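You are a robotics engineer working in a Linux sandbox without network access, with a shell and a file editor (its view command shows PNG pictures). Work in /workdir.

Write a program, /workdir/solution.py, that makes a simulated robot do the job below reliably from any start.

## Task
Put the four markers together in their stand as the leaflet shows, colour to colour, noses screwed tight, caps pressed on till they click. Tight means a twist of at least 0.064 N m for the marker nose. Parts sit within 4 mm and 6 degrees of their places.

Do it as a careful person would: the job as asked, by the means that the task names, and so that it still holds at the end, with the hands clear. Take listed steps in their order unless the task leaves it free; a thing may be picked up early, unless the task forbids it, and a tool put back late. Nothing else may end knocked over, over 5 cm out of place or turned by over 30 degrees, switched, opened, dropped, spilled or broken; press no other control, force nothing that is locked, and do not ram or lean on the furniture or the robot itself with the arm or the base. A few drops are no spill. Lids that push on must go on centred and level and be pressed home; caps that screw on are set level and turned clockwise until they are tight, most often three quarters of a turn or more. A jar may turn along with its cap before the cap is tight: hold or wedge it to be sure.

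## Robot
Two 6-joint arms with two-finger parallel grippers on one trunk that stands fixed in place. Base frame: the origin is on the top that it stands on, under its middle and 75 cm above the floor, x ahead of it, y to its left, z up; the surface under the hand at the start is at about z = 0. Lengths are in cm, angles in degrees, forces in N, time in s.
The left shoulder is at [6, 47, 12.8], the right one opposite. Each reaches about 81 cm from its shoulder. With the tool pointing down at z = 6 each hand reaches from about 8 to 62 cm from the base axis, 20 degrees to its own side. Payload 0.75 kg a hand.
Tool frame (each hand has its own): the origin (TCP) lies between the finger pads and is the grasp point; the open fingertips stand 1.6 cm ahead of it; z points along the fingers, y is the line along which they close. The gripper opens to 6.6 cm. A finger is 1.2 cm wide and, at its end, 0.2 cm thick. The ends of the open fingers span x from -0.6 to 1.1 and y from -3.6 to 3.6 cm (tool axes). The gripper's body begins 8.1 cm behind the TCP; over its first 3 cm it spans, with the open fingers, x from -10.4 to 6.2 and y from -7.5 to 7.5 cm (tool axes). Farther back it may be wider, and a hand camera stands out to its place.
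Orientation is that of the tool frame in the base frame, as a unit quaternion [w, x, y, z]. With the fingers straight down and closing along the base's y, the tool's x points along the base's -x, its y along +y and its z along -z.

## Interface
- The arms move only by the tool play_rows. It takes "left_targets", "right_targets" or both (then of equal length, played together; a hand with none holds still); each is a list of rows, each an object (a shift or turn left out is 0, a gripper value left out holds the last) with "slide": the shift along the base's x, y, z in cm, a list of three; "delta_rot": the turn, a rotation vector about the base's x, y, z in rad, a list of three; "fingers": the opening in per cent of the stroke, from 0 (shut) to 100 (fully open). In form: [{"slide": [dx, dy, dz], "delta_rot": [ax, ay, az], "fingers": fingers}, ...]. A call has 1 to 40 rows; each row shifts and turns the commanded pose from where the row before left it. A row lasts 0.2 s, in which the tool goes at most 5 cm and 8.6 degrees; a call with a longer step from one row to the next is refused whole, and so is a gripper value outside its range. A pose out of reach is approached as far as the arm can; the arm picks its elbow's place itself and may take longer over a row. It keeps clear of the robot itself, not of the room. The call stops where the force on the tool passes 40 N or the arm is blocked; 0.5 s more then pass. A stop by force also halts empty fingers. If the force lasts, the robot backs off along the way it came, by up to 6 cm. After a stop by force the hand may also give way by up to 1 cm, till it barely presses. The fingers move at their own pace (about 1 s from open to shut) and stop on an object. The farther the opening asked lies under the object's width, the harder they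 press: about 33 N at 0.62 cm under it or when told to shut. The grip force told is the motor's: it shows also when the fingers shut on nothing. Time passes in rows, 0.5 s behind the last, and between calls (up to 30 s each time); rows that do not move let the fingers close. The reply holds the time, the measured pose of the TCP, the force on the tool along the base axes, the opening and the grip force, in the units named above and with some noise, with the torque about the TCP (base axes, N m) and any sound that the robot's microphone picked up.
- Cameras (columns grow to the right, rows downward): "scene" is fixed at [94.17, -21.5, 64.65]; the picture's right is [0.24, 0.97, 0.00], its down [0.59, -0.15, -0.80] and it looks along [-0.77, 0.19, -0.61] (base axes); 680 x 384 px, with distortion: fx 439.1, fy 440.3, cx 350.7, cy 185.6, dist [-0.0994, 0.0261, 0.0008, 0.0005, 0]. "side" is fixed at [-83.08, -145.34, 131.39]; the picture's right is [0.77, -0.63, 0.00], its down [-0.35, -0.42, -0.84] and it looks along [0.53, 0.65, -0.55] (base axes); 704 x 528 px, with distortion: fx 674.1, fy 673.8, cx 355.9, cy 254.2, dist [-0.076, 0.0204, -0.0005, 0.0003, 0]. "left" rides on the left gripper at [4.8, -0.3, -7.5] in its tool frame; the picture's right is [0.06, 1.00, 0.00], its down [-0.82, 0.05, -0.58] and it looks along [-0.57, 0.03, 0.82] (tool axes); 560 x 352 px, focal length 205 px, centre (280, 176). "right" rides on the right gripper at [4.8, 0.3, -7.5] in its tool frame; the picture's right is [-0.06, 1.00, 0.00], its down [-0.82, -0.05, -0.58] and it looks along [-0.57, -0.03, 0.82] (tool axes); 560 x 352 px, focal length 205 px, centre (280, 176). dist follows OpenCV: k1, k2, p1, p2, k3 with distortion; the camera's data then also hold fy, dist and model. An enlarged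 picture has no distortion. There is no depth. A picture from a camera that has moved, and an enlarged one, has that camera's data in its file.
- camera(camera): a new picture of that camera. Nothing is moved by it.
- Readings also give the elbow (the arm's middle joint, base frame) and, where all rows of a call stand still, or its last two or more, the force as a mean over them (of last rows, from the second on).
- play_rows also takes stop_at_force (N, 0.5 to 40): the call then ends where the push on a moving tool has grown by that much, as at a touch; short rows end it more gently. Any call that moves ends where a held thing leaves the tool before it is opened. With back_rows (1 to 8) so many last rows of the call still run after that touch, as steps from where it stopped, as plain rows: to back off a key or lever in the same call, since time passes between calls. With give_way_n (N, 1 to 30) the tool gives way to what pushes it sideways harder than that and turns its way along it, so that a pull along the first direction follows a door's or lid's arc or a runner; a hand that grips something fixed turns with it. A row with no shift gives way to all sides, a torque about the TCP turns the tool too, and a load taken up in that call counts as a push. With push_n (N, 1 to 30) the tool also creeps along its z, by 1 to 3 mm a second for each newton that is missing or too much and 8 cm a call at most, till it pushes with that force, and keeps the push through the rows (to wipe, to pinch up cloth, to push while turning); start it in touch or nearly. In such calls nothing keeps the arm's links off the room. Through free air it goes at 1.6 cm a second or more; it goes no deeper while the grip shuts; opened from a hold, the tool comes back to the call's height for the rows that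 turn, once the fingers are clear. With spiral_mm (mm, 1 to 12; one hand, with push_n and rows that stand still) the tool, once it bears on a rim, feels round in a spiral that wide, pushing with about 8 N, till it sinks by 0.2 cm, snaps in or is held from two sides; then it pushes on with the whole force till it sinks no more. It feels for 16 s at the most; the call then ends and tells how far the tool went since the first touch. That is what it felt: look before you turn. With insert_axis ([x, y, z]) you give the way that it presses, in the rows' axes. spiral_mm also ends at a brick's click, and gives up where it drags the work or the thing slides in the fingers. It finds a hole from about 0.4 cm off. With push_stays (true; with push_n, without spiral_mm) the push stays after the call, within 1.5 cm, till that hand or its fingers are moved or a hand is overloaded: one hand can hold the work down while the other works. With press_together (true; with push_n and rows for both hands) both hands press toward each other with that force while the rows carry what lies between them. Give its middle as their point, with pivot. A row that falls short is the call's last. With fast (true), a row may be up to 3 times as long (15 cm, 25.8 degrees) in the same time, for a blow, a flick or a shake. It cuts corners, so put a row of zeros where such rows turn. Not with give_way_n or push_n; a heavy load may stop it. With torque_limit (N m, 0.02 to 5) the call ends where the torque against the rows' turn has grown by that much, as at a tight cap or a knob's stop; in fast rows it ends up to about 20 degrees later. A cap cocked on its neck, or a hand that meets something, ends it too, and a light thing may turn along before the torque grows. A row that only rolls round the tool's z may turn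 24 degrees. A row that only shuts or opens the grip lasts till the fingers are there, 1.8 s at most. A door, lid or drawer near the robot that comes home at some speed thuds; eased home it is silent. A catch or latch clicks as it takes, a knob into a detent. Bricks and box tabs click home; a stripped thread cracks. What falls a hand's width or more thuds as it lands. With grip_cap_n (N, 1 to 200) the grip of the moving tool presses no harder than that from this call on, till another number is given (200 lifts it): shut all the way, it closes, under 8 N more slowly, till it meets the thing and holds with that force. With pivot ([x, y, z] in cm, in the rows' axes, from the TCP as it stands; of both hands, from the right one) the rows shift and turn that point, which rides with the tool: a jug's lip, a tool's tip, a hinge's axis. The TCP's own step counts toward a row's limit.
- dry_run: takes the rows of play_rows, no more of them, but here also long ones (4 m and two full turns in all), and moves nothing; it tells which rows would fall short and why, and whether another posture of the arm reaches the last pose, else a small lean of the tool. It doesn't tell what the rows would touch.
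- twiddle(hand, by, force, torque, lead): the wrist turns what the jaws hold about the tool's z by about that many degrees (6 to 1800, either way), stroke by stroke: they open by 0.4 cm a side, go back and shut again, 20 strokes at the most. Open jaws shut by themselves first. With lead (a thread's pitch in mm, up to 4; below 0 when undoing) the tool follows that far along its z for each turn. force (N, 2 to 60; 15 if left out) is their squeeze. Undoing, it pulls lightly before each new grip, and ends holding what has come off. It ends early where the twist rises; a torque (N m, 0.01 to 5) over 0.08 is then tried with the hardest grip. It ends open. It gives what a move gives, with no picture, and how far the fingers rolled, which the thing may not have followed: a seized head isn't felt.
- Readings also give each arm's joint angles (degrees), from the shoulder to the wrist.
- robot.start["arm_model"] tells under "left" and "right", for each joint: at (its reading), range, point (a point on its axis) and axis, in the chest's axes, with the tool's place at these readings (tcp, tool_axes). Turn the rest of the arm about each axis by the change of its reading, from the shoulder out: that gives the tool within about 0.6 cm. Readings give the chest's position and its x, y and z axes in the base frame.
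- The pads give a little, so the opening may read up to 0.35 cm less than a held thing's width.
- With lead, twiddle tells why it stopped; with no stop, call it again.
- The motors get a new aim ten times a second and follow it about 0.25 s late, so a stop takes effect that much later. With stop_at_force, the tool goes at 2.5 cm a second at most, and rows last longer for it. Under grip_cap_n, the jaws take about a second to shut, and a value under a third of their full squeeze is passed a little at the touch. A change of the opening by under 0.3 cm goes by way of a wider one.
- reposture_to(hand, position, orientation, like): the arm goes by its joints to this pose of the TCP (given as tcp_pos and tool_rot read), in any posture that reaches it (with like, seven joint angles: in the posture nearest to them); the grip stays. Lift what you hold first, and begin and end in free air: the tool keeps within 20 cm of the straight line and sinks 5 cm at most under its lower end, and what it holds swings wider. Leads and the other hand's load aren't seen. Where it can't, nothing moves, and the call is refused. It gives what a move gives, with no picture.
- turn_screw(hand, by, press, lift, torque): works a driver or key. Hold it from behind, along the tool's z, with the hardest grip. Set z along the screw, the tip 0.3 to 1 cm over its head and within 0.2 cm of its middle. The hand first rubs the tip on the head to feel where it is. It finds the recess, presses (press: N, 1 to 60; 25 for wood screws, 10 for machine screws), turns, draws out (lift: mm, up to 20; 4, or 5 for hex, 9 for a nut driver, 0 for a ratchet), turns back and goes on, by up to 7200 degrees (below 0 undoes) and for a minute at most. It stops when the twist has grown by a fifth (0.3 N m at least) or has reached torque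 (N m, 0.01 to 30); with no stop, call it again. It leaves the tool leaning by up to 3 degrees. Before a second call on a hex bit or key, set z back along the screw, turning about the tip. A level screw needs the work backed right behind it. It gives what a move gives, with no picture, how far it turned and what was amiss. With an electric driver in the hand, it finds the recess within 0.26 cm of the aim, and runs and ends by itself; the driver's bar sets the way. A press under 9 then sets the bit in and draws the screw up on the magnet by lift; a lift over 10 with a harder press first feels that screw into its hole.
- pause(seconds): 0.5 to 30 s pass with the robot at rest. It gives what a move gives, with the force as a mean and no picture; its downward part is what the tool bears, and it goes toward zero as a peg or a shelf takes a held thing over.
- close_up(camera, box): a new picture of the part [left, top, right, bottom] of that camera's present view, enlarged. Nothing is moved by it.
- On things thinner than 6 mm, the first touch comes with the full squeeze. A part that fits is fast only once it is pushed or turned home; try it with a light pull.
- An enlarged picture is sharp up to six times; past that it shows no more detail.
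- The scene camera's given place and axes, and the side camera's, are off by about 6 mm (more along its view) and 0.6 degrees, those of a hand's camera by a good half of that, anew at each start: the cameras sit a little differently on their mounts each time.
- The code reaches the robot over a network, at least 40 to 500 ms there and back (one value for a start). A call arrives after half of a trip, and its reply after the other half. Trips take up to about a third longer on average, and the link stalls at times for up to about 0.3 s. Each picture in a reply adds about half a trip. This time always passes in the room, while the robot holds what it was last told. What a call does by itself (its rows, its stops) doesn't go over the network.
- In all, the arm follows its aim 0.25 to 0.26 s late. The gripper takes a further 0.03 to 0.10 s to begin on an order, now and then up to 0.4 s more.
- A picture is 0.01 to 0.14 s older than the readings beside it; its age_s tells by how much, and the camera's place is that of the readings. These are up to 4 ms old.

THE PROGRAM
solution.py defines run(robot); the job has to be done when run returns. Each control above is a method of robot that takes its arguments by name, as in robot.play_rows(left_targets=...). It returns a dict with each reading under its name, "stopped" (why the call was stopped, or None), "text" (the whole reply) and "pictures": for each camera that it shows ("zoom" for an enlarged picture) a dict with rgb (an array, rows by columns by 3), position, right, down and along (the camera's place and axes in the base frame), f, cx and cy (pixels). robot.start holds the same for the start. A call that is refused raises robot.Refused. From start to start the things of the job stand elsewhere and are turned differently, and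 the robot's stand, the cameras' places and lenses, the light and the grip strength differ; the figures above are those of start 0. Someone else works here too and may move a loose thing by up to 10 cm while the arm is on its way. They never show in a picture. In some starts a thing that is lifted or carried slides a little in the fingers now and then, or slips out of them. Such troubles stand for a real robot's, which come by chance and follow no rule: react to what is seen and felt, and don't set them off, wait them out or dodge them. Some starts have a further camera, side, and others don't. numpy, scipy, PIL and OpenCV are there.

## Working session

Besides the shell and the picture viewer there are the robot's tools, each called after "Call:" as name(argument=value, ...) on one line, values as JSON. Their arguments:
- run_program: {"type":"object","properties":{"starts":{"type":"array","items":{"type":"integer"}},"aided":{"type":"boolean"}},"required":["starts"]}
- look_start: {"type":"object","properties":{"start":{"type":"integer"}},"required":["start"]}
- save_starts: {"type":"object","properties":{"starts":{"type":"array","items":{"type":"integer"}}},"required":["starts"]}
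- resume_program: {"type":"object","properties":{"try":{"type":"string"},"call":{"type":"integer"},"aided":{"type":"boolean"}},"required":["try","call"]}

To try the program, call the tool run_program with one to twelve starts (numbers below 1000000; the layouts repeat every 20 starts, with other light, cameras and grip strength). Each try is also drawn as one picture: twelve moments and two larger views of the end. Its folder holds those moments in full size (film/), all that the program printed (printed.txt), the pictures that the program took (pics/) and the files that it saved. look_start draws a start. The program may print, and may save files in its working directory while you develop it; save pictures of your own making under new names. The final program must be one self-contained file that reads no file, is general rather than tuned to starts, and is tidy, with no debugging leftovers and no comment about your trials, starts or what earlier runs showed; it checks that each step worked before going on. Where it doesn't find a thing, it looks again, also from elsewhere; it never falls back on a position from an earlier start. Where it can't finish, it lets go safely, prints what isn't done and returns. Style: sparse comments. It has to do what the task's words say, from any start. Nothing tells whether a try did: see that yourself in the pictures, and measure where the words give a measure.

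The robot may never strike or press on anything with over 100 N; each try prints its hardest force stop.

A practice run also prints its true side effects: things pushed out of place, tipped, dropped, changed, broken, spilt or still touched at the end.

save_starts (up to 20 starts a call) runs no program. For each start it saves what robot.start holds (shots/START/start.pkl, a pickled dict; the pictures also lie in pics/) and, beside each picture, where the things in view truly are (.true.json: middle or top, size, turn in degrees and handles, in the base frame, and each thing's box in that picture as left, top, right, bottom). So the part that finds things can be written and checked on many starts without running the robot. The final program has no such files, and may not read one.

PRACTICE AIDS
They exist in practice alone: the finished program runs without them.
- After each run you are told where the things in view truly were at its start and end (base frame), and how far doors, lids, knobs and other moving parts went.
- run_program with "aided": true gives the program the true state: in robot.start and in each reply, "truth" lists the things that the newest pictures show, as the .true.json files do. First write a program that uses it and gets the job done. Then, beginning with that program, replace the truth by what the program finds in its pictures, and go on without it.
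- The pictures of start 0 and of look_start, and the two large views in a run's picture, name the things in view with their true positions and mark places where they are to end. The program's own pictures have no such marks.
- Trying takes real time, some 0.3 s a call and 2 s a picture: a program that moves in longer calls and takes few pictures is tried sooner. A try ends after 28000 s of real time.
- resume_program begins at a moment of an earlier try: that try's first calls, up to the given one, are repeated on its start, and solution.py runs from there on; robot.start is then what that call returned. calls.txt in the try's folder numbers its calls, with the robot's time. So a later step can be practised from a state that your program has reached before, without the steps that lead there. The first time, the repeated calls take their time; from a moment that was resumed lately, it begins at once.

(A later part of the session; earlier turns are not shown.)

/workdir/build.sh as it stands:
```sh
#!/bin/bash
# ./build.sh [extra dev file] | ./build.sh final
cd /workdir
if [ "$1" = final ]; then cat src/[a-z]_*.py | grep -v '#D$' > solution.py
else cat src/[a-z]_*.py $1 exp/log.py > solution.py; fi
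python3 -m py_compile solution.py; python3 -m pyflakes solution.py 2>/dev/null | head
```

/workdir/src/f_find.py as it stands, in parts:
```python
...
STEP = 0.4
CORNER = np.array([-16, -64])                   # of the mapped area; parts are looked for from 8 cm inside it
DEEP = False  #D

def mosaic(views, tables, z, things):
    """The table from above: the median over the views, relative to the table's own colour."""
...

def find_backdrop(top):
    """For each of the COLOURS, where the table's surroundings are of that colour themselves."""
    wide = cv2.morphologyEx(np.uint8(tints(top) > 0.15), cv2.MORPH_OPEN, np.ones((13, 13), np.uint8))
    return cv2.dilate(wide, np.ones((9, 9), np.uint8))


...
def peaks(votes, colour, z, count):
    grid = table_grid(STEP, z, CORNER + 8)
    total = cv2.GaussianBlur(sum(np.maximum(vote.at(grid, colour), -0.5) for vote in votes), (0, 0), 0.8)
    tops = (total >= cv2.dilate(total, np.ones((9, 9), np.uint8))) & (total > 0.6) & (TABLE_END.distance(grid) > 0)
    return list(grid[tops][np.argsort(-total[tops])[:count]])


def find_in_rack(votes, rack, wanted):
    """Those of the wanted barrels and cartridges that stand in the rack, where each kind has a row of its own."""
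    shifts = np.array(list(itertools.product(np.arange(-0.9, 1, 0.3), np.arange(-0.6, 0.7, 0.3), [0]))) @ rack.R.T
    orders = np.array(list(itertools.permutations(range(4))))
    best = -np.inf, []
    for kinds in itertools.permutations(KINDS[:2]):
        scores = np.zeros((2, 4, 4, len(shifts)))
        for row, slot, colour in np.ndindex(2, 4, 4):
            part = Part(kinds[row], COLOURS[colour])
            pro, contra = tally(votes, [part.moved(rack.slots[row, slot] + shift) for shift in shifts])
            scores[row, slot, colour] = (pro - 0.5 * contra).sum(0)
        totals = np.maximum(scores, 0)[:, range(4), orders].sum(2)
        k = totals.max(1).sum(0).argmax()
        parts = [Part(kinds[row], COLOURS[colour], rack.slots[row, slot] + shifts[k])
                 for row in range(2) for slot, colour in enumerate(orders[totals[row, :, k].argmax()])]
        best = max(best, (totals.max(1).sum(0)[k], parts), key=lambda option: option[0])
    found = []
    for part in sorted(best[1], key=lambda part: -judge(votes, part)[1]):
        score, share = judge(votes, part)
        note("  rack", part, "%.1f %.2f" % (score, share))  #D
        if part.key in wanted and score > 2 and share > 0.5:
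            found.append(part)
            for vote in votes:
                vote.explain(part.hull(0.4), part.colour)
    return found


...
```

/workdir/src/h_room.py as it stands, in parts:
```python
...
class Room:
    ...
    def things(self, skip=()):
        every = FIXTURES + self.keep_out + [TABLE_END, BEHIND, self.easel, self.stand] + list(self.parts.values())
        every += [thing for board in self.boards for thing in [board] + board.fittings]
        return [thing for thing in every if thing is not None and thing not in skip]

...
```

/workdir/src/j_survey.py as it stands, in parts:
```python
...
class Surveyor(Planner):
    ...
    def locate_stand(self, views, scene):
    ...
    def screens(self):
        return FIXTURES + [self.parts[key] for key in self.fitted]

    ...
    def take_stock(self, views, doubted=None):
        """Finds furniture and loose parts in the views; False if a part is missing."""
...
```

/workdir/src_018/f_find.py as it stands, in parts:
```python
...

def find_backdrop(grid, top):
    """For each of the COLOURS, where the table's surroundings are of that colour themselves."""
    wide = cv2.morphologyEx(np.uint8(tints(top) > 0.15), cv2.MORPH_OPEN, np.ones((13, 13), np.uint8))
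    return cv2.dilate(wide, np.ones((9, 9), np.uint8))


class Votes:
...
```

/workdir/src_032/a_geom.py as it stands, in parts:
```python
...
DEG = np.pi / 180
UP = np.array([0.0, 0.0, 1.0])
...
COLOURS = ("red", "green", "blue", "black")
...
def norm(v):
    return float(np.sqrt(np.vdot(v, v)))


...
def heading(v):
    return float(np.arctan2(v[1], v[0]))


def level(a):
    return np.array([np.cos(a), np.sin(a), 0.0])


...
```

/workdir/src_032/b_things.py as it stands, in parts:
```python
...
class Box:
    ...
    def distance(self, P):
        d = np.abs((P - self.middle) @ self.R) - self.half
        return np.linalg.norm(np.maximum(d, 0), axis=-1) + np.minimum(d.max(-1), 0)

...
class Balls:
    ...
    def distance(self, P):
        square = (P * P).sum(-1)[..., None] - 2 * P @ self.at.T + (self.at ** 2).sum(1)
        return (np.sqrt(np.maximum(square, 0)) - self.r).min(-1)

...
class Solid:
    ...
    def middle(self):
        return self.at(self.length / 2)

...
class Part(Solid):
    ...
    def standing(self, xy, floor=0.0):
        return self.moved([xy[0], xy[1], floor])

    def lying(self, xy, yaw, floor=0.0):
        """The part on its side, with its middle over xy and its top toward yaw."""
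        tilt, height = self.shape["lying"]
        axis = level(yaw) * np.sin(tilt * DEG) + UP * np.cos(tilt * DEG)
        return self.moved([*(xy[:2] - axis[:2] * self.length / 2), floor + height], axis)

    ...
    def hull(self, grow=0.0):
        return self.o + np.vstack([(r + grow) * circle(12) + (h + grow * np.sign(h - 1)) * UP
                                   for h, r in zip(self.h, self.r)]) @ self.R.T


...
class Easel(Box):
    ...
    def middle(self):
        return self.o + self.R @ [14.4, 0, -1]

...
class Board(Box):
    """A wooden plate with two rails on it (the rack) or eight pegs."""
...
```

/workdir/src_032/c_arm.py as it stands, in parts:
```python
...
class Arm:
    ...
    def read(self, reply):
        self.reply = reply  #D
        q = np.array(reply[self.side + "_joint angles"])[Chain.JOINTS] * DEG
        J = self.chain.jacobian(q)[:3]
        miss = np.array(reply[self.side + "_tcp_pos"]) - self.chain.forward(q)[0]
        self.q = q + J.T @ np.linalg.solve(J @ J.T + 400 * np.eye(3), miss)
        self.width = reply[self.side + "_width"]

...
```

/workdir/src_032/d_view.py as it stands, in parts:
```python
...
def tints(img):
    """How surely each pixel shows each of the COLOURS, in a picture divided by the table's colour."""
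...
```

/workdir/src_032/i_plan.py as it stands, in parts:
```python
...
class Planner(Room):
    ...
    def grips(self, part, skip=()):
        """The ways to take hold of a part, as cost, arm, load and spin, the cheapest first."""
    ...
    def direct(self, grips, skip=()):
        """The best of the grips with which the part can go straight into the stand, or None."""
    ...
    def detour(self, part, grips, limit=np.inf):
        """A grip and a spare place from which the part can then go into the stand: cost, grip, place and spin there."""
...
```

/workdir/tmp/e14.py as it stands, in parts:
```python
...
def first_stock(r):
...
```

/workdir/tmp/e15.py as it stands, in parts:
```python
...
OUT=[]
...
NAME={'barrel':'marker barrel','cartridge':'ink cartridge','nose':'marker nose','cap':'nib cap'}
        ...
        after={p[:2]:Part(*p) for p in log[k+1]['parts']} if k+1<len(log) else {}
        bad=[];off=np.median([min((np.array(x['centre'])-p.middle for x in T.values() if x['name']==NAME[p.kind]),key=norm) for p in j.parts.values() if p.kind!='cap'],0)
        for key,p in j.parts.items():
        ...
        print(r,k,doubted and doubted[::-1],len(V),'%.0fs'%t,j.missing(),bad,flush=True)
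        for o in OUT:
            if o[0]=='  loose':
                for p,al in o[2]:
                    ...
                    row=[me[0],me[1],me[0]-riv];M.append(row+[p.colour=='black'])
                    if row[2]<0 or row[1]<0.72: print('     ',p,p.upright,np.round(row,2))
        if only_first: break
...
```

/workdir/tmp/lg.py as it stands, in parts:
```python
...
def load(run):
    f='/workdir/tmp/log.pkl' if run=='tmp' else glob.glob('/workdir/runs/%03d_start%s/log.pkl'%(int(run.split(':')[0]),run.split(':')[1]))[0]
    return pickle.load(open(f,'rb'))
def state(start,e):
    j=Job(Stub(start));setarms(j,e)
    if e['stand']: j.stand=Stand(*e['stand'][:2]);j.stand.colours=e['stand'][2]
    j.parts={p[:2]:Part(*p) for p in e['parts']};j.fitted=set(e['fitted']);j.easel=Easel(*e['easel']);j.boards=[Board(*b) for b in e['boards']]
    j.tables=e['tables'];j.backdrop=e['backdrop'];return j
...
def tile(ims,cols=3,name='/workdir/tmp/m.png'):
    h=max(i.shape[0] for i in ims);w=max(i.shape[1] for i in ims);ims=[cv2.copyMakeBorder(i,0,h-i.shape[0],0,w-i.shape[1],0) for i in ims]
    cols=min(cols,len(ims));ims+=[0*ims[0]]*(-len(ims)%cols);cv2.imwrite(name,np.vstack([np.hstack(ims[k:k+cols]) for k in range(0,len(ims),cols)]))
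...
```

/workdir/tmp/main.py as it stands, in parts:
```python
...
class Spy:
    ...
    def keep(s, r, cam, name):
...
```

```bash
cd /workdir/tmp; python3 - <<'E'
s=open('e15.py').read()
s=s.replace("        for o in OUT:\n","""        nx=log[min(k+1,len(log)-1)]
        if norm(nx['easel'][0]-j.easel.o)>1 or any(norm(a[0]-b.middle)>0.6 or a[2]!=b.rails for a,b in zip(nx['boards'],j.boards)): print('   FURN',nx['easel'][0],j.easel.o,[a[0] for a in nx['boards']],[b.middle for b in j.boards])
        for o in OUT:
            if o[0]=='  loose' and o[2]:
                f=[x for x in o[2][0][1] if (x[1].middle[0]<2 or x[1].middle[1]<-52) and x[0][0]>3 and x[0][1]>0.58]
                if f: x=max(f,key=lambda x:x[0][0]);print('   EDGE',x[1],x[1].middle,np.round(x[0],2),'true',[np.round([y for y in al if y[1] is p][0][0],1) for p,al in o[2]])
        for o in OUT:
""")
s=s.replace("if row[2]<0 or row[1]<0.72:","if 0:")
s=s.replace("        bad=[];off=np.median(","        if not T: T={p:dict(name=NAME[p.kind],centre=p.middle) for p in j.parts.values()}\n        bad=[];off=np.median(")
open('e16.py','w').write(s)
E
export OMP_NUM_THREADS=1 OPENBLAS_NUM_THREADS=1
(timeout 560 python3 e16.py first $(for s in 600 601 602 603 604 605 606 607 608 609 610 611; do echo 29:$s; done) 31:641 31:643 31:644 31:648 31:649 > o1.txt 2>&1 &
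timeout 560 python3 e16.py first $(for s in 612 613 614 615 616 617 618 619 621 623 628 631; do echo 30:$s; done) 28:500 28:502 28:510 28:511 27:412 27:419 > o2.txt 2>&1; wait); cut -c1-220 o1.txt o2.txt
```

```text
29:600 19 None 18 11s [] []
29:601 19 None 18 12s [] []
29:602 19 None 18 14s [] []
   EDGE black cap [ -7.71 -43.13   1.18] [8.74 0.99] true [array([53.5,  0.9]), array([26.1,  0.9])]
29:603 19 None 18 12s [] []
   EDGE red nose [ 21.45 -55.26   1.07] [18.31  0.85] true [array([67.9,  0.9]), array([80.1,  1. ])]
   EDGE black nose [-5.9   9.16  1.07] [20.28  0.99] true [array([74.2,  0.9]), array([27.9,  0.8])]
29:604 19 None 18 13s [] []
   EDGE red nose [ 48.24 -58.22   1.07] [15.03  0.81] true [array([77.8,  1. ]), array([62.,  1.])]
   EDGE black nose [-5.25  9.5   1.07] [18.27  1.  ] true [array([36.8,  0.8]), array([25.1,  0.9])]
29:605 19 None 18 12s [] []
29:606 19 None 18 10s [] []
29:607 19 None 18 12s [] []
   EDGE red nose [-9.31 14.33  1.07] [15.32  1.  ] true [array([68.5,  1. ]), array([47.1,  1. ])]
   EDGE black nose [ -5.46 -17.37   1.07] [16.73  0.97] true [array([46.1,  0.9]), array([18.8,  0.7])]
29:608 19 None 18 11s [] ['black cap [ -6.7 -13.3   1.2] d0.0 (was [ 31.6 -35.2   1.2])']
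   EDGE red nose [-8.05 -8.25  1.07] [17.74  1.  ] true [array([66.5,  1. ]), array([52.9,  1. ])]
   EDGE black nose [ -6.76 -12.95   1.07] [26.07  0.99] true [array([77.3,  0.9]), array([24.5,  1. ])]
29:609 19 None 18 10s [] []
   EDGE red nose [-11.39  -2.1    1.07] [12.22  0.98] true [array([111.4,   1. ]), array([50.8,  1. ])]
   EDGE black nose [ -9.56 -42.18   1.07] [12.7   0.98] true [array([33.7,  0.8]), array([36.3,  0.9])]
29:610 19 None 18 10s [] []
   EDGE red nose [-8.4  14.25  1.07] [17.74  0.99] true [array([76.5,  1. ]), array([58.9,  1. ])]
   EDGE black nose [ -5.99 -17.28   1.07] [30.9  1. ] true [array([49.1,  0.9]), array([37.5,  0.8])]
29:611 19 None 18 10s [] ['black nose [ -5.1 -16.4   1.1] d0.0 (was [ 44.6 -28.5   3.8])']
   EDGE red nose [ -5.77 -21.28   1.07] [9.22 0.85] true [array([38.5,  0.9]), array([37.1,  0.9])]
   EDGE black nose [ -5.14 -16.43   1.07] [27.    0.98] true [array([44.9,  0.8]), array([27.,  1.])]
31:641 19 None 18 9s [] []
31:643 19 None 18 10s [] ['black nose [-6.3 18.   1.1] d46.4 (was [ 34.5 -34.3   3. ])']
   EDGE red nose [-8.13  7.24  1.07] [17.68  1.  ] true [array([76.2,  1. ]), array([83.1,  1. ])]
   EDGE black nose [-6.28 18.02  1.07] [21.4   0.99] true [array([64.8,  0.9]), array([21.4,  1. ])]
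31:644 19 None 18 9s [] ['black nose [ -5.4 -13.    1.1] d24.4 (was [ 38.9 -33.6   3. ])']
   EDGE red nose [ 46.36 -56.06   1.07] [17.89  0.8 ] true [array([77.4,  1. ]), array([62.,  1.])]
   EDGE black nose [ -5.39 -12.99   1.07] [24.99  1.  ] true [array([40.3,  0.8]), array([25.,  1.])]
31:648 19 None 18 7s [] ['blue cap [ 24.6 -40.    2. ] d0.9 ', 'black cap [ 31.5 -35.3   1.2] d0.9 ']
   EDGE red nose [-6.22 13.45  1.07] [19.06  1.  ] true [array([50.8,  1. ]), array([46.,  1.])]
   EDGE black nose [ -6.11 -19.97   1.07] [17.57  0.97] true [array([60.6,  0.9]), array([18.3,  0.7])]
31:649 19 None 18 9s [] []
   EDGE red nose [-10.73  -1.07   1.07] [13.42  0.97] true [array([103.5,   1. ]), array([49.2,  1. ])]
   EDGE black nose [ -9.54 -10.53   1.07] [10.66  0.94] true [array([30.5,  0.8]), array([30.8,  0.8])]
0 [[22.91  0.76  0.1 ]
 [31.02  0.85  1.1 ]
 [56.19  0.96  3.95]]
1 [[15.44  0.73 -1.55]
 [18.64  0.74  0.35]
 [30.64  0.85  3.03]]
30:612 19 None 18 12s [] []
   EDGE red nose [-8.69 17.12  1.07] [9.56 1.  ] true [array([43.,  1.]), array([45.2,  1. ])]
   EDGE black nose [-6.05 16.14  1.07] [17.74  0.99] true [array([57.5,  0.9]), array([20.3,  0.8])]
30:613 19 None 18 12s [] []
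   EDGE red nose [ 22.7  -58.56   1.07] [16.64  0.87] true [array([101.1,   0.9]), array([48.1,  0.9])]
30:614 19 None 18 11s [] []
   EDGE red nose [ 18.14 -58.98   1.07] [5.44 0.91] true [array([69.1,  0.9]), array([60. ,  0.9])]
30:615 19 None 18 11s [] []
30:616 19 None 18 12s [] ['blue cartridge [22.  28.5  6.1] d6.5 (was [21.3 22.1  6.1])']
30:617 19 None 18 11s [] []
   EDGE red nose [ -8.26 -20.76   1.07] [26.96  0.95] true [array([64.6,  1. ]), array([61.6,  1. ])]
   EDGE black nose [ -5.46 -14.77   1.07] [27.06  1.  ] true [array([74.5,  0.9]), array([32.4,  0.8])]
30:618 19 None 18 12s [] []
   EDGE black nose [ -8.96 -42.42   1.07] [11.04  1.  ] true [array([27.1,  0.8]), array([23.4,  0.9])]
30:619 19 None 18 11s [] []
   EDGE black nose [-8.98 40.65  1.07] [3.88 1.  ] true [array([38.2,  0.9]), array([26.5,  0.8])]
30:621 19 None 18 11s [] []
30:623 19 None 18 11s [] []
   EDGE red nose [-8.01  5.69  1.07] [12.6  1. ] true [array([79.1,  0.9]), array([73.9,  0.9])]
   EDGE black nose [ -6.07 -10.19   1.07] [18.7  1. ] true [array([71.6,  0.9]), array([21.8,  0.8])]
30:628 19 None 18 10s [] ['blue cap [ 24.7 -39.9   2. ] d0.8 ']
   EDGE red nose [-6.62 -6.48  1.07] [16.48  1.  ] true [array([63.7,  1. ]), array([52.6,  1. ])]
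   EDGE black nose [ -6.32 -11.66   1.07] [16.36  0.99] true [array([71.7,  0.9]), array([19. ,  0.8])]
30:631 19 None 18 11s [] []
   EDGE red nose [ -6.05 -10.72   3.  ] [7.48 1.  ] true [array([43. ,  0.9]), array([36.2,  0.9])]
   EDGE black nose [ -5.21 -14.97   1.07] [19.51  0.99] true [array([37.7,  0.8]), array([23.6,  0.8])]
28:500 45 None 24 14s [] []
28:502 19 None 18 8s [] []
   EDGE black nose [-10.83 -44.65   1.07] [4.81 1.  ] true [array([31.2,  0.8]), array([26. ,  0.8])]
28:510 19 None 18 8s [] []
   EDGE red nose [-7.27 -6.92  1.07] [13.36  1.  ] true [array([78.,  1.]), array([63.6,  1. ])]
   EDGE black nose [ -5.97 -14.41   1.07] [21.59  1.  ] true [array([51.6,  0.9]), array([45.8,  0.9])]
28:511 19 None 18 7s [] []
   EDGE red nose [-6.41 17.26  1.07] [18.42  1.  ] true [array([48.,  1.]), array([40.6,  1. ])]
   EDGE black nose [-5.4  15.35  1.07] [13.69  0.99] true [array([50. ,  0.8]), array([31.9,  0.8])]
27:412 19 None 18 9s [] ['black cap [-6.3 15.   1.2] d46.1 (was [ 51.9 -30.6   2. ])']
   EDGE red nose [ -6.78 -20.16   1.07] [23.12  0.9 ] true [array([39.2,  1. ]), array([42.4,  0.9])]
   EDGE black nose [-6.11 15.65  1.07] [26.34  1.  ] true [array([57.8,  0.9]), array([23.3,  1. ])]
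27:419 19 None 18 8s [] []
0 [[ 3.87  0.83  0.4 ]
 [25.57  0.85  0.9 ]
 [51.74  0.95  4.11]]
1 [[10.62  0.67 -3.05]
 [16.88  0.74  0.59]
 [32.09  0.83  3.15]]
```

```bash
cd /workdir/tmp; cat > q4.py <<'E'
from e14 import *
ims=[];keep={}
for r in sys.argv[1:]:
    start,log,j,V,scene=first_stock(r)
    j.locate_stand(V,scene);j.tables=log[-1]['tables']
    grid,top=mosaic([scene]+V,j.tables,Board.TOP,j.screens()+[j.stand]);keep[r]=top
    a=np.uint8(np.clip(top[...,::-1]*150,0,255));a[(top==1).all(-1)]=(255,0,255)
    b=np.dstack([np.uint8((tints(top)>0.15).any(-1))*255]*3)
    im=np.vstack([x.transpose(1,0,2)[::-1,::-1][k:] for x,k in((a,0),(b,150))]).copy();cv2.putText(im,r,(2,14),0,.5,(0,255,255));ims.append(im)
pickle.dump((grid,keep),open('tops.pkl','wb'))
tile(ims,5)
E
timeout 500 python3 q4.py 29:600 29:602 29:603 29:604 29:607 29:608 29:609 29:610 29:611 30:612 30:613 30:617 30:618 30:619 31:644
```

```text
stand [27.57  2.88  3.7 ] -93.74340233515171 0.9933899905571294
stand [27.5   0.39  3.7 ] 97.08586951621962 0.9942020140372292
stand [23.42  5.68  3.7 ] 145.03109751244642 0.9762787249814677
stand [35.64  0.26  3.7 ] -0.25989397519339563 0.9978341584158416
stand [34.31 -3.92  3.7 ] -88.77357976983286 0.8774635818337618
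stand [21.96 -3.02  3.7 ] 34.84184676342754 0.9794952681388013
stand [32.43  6.99  3.7 ] -174.45484154685624 0.9917960738353355
stand [ 33.52 -10.46   3.7 ] 0.9286934507515721 0.98995148995149
stand [35.51  0.56  3.7 ] 173.40454994865482 0.9961019490254872
stand [32.36  7.64  3.7 ] 101.32127678442885 0.9900030293850348
stand [15.84 12.45  3.7 ] 10.135837539377565 0.9283261802575107
stand [29.02 -4.62  3.7 ] 159.4148123904352 0.9729368526561978
stand [26.11  1.46  3.7 ] -174.164643989542 0.995581237253569
stand [24.1   1.07  3.7 ] -95.63760520047904 0.981941309255079
stand [35.69  0.28  3.7 ] -0.176204670095734 0.9871362940275651
```

View /workdir/tmp/m.png

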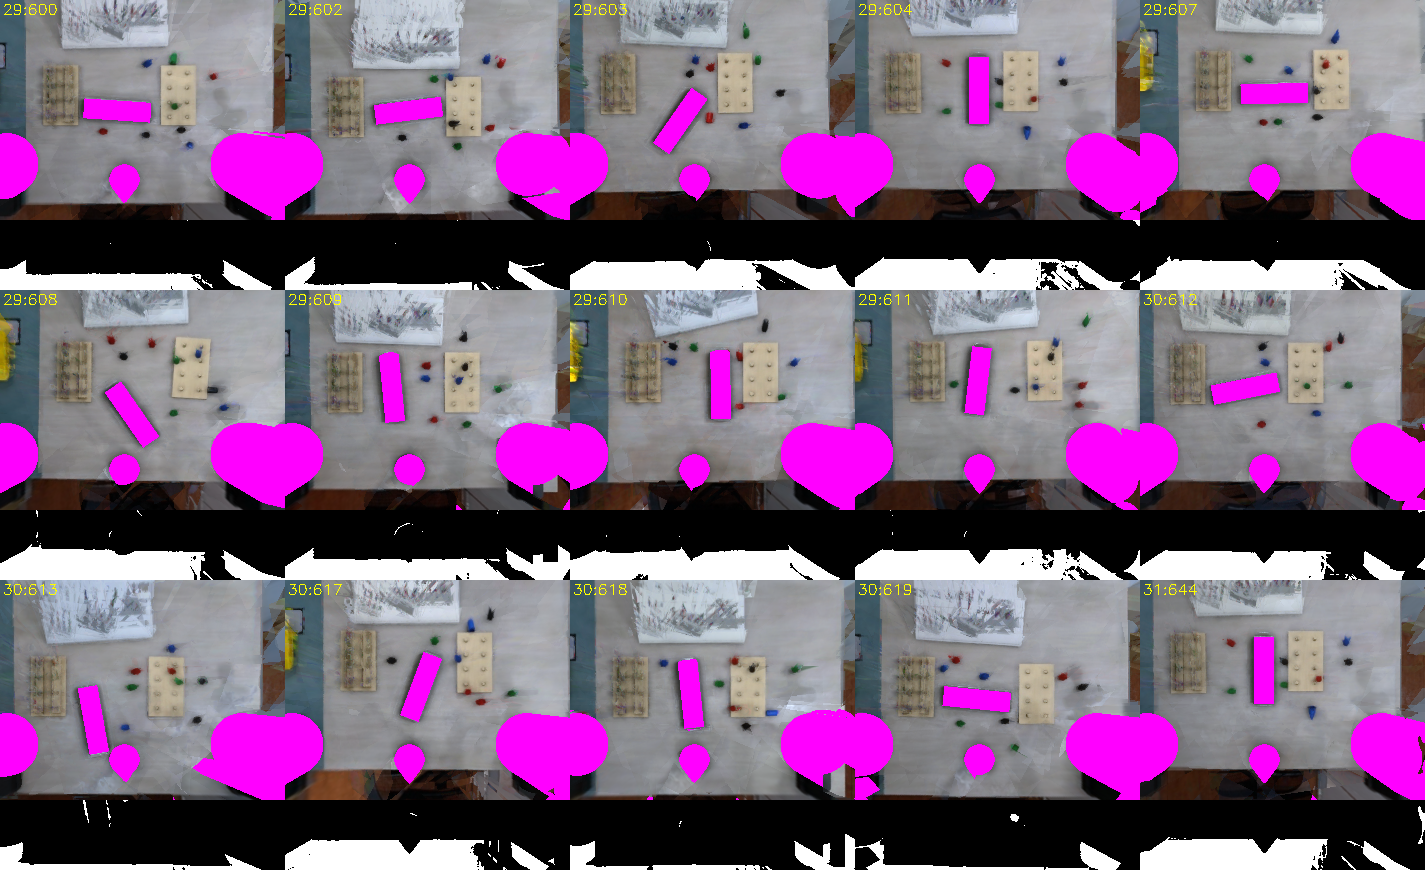

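```bash
cd /workdir; python3 - <<'E'
p='src/f_find.py';s=open(p).read()
s=s.replace('''CORNER = np.array([-16, -64])                   # of the mapped area; parts are looked for from 8 cm inside it
''','''CORNER = np.array([-12, -54])                   # of the area that is searched
''')
s=s.replace("CORNER + 8)","CORNER)")
s=s.replace('''def find_backdrop(top):
    """For each of the COLOURS, where the table's surroundings are of that colour themselves."""
    wide = cv2.morphologyEx(np.uint8(tints(top) > 0.15), cv2.MORPH_OPEN, np.ones((13, 13), np.uint8))
''','''def find_backdrop(grid, top):
    """For each of the COLOURS, where it tells nothing: on wide patches of it, past the table's edge and behind the arms' feet."""
    tinted = tints(top) > 0.15
    wide = cv2.morphologyEx(np.uint8(tinted), cv2.MORPH_OPEN, np.ones((13, 13), np.uint8))
    wide[(grid[..., 0] < 0) & ((tinted.any(-1).mean(0) > 0.4) | (np.abs(grid[..., 1]) > 34))] = 1
''')
open(p,'w').write(s)
p='src/j_survey.py';s=open(p).read()
s=s.replace("find_backdrop(top)","find_backdrop(grid, top)")
open(p,'w').write(s)
E
cd tmp; export OMP_NUM_THREADS=1 OPENBLAS_NUM_THREADS=1
(timeout 560 python3 e16.py first $(for s in 600 601 602 603 604 605 606 607 608 609 610 611; do echo 29:$s; done) 31:641 31:643 31:644 31:648 31:649 > o1.txt 2>&1 &
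timeout 560 python3 e16.py first $(for s in 612 613 614 615 616 617 618 619 621 623 628 631; do echo 30:$s; done) 28:500 28:502 28:510 28:511 27:412 27:419 > o2.txt 2>&1; wait); cut -c1-220 o1.txt o2.txt | grep -v "s \[\] \[\]"; grep -n "blue cartridge\|TROUBLE" ../runs/030_start616/notes.txt | cut -c1-200 | head
```

```text
31:648 19 None 18 10s [] ['blue cap [ 24.6 -40.    2. ] d0.9 ', 'black cap [ 31.5 -35.3   1.2] d0.9 ']
0 [[22.91  0.76 -0.67]
 [31.02  0.85  1.1 ]
 [56.19  0.96  3.95]]
1 [[15.44  0.73 -0.8 ]
 [18.64  0.74  0.76]
 [30.64  0.84  2.83]]
30:616 19 None 18 14s [] ['blue cartridge [22.  28.5  6.1] d6.5 (was [21.3 22.1  6.1])']
30:628 19 None 18 11s [] ['blue cap [ 24.7 -39.9   2. ] d0.8 ']
0 [[ 3.87  0.83  0.21]
 [26.22  0.85  0.62]
 [51.74  0.95  3.89]]
1 [[10.62  0.67  0.51]
 [16.88  0.74  0.99]
 [32.09  0.83  3.28]]
12:  79.2 #42 p19   rack blue cartridge 3.7 0.64
117: 460.1 #209 p55 pick blue cartridge [21.3 22.1  6.1] left lean 0 spin 15
118: 468.3 #211 p56  sight blue cartridge [-0.36  0.04  0.18] [-0.    0.01  1.  ] share 0.96 agree 0.60 [0.96 0.93 0.96 0.96 0.96]
120: 478.8 #216 p56 insert blue cartridge [27.31  8.14 10.25] spin 345
135: 524.6 #238 p61  inspect blue cartridge [ 0.01 -0.04 -0.04] [ 0.08 -0.16] merit 0.96 agree 0.00
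```

```bash
cd /workdir/tmp; cat > q5.py <<'E'
from e14 import *
start,log,j,V,scene=first_stock(sys.argv[1])
j.locate_stand(V,scene);j.take_stock([scene]+V);print([(b.middle,heading(b.R[:,0])/DEG) for b in j.boards],[(b[0],b[1]/DEG) for b in log[-1]['boards']])
E
timeout 200 python3 q5.py 30:616 | cut -c1-200; sed -n 3,13p ../runs/030_start616/notes.txt | cut -c1-150; cat ../runs/0{29,30,31}_*/notes.txt | grep " p19   rack" | awk '{print $NF, $(NF-1), $(NF-3), $(NF-2)}' | sort -n | head -8
```

```text
stand [24.09  6.63  3.7 ] 15.638630956794076 0.9942938659058488
  rack blue barrel 12.8 0.83
  rack red cartridge 22.5 0.83
  rack red barrel 8.5 0.79
  rack green barrel 10.7 0.78
  rack black barrel 11.4 0.80
  rack black cartridge 19.4 0.80
  rack green cartridge 18.6 0.80
  rack blue cartridge 1.9 0.60
stock [46.35  1.74  0.7 ] [array([30. , 25.2,  0. ]), array([ 29.6, -21.2,   0. ])] [] []
[(array([30. , 25.2,  0. ]), 0.0), (array([ 29.6, -21.2,   0. ]), 0.0)] [(array([30. , 25.6,  0. ]), 0.0), (array([ 29.6, -21.6,   0. ]), -2.0)]
  79.2 #41 p18 calibration [2.  1.6 1.2 1.3 2.4 1.8 1.5 2.6 2.2 1.5 1.5 1.3] [24.09  6.63  3.7 ]
  79.2 #42 p19 stand [24.09  6.63  3.7 ] 15.639162673880094 0.9950071326676176
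  79.2 #42 p19   rack blue barrel 13.9 0.85
  79.2 #42 p19   rack red cartridge 20.9 0.81
  79.2 #42 p19   rack red barrel 9.6 0.81
  79.2 #42 p19   rack green barrel 11.6 0.79
  79.2 #42 p19   rack black cartridge 19.9 0.80
  79.2 #42 p19   rack black barrel 10.7 0.79
  79.2 #42 p19   rack green cartridge 19.8 0.81
  79.2 #42 p19   rack blue cartridge 3.7 0.64
  79.2 #42 p19 stock [46.35  1.73  0.7 ] [array([30. , 25.6,  0. ]), array([ 29.6, -21.6,   0. ])] [] []
0.64 3.7 blue cartridge
0.65 5.2 blue cartridge
0.66 4.5 blue cartridge
0.66 5.4 blue cartridge
0.67 10.0 black cartridge
0.67 6.5 blue cartridge
0.69 4.6 green barrel
0.69 5.8 blue cartridge
```

```bash
cd /workdir; sed -i 's/if part.key in wanted and score > 2 and share > 0.5:/if part.key in wanted and score > 1 and share > 0.5:/' src/f_find.py; cp -r src src_033; ./build.sh; cat > tmp/q6.py <<'E'
# can randomly moved caps be taken to the stand?
from lg import *
import dev
dev.note=lambda *a:0
rng=np.random.default_rng(1)
for r in sys.argv[1:]:
    start,log=load(r)
    e=[e for e in log if len(e['fitted'])==12 and len(e['parts'])==16][-1];j=state(start,e);out=[]
    for col in COLOURS:
        cap=j.parts['cap',col];n=0
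        for _ in range(60):
            xy=cap.middle+rng.uniform(5,10)*level(rng.uniform(0,7))
            new=cap.standing(xy) if cap.upright else cap.lying(xy,heading(cap.axis)+rng.uniform(-.6,.6))
            if min(t.distance(new.hull()+0.3*UP).min() for t in j.things([cap]))<0.5: continue
            j.parts[cap.key]=new;g=j.grips(new);d=j.direct(g,[new])
            if d: res=d[0]
            else:
                t=g and j.detour(new,g);res=100+t[0] if t else 999
            if res>12: out.append((col,new.middle.round(0).tolist(),new.upright,round(float(res))))
            j.parts[cap.key]=cap;n+=1
            if n==6: break
    print(r,out,flush=True)
E
cd tmp; export OMP_NUM_THREADS=1 OPENBLAS_NUM_THREADS=1; nohup timeout 2400 nice python3 q6.py $(for s in 600 601 602 603 604 605 606 607 608 609 610 611; do echo 29:$s; done) 30:612 31:653 31:654 31:655 31:656 30:617 31:658 30:619 > o3.txt 2>&1 &
sleep 45; cat o3.txt
```

```text
29:600 [('green', [51.0, -14.0, 1.0], np.False_, 109), ('green', [46.0, -12.0, 1.0], np.False_, 109), ('green', [53.0, -23.0, 1.0], np.False_, 109), ('green', [50.0, -11.0, 1.0], np.False_, 109)]
29:601 []
29:602 [('blue', [51.0, -16.0, 2.0], np.True_, 999)]
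29:603 [('red', [17.0, -1.0, 1.0], np.False_, 110), ('red', [18.0, -3.0, 1.0], np.False_, 109), ('red', [17.0, -2.0, 1.0], np.False_, 109), ('red', [18.0, -4.0, 1.0], np.False_, 109)]
```

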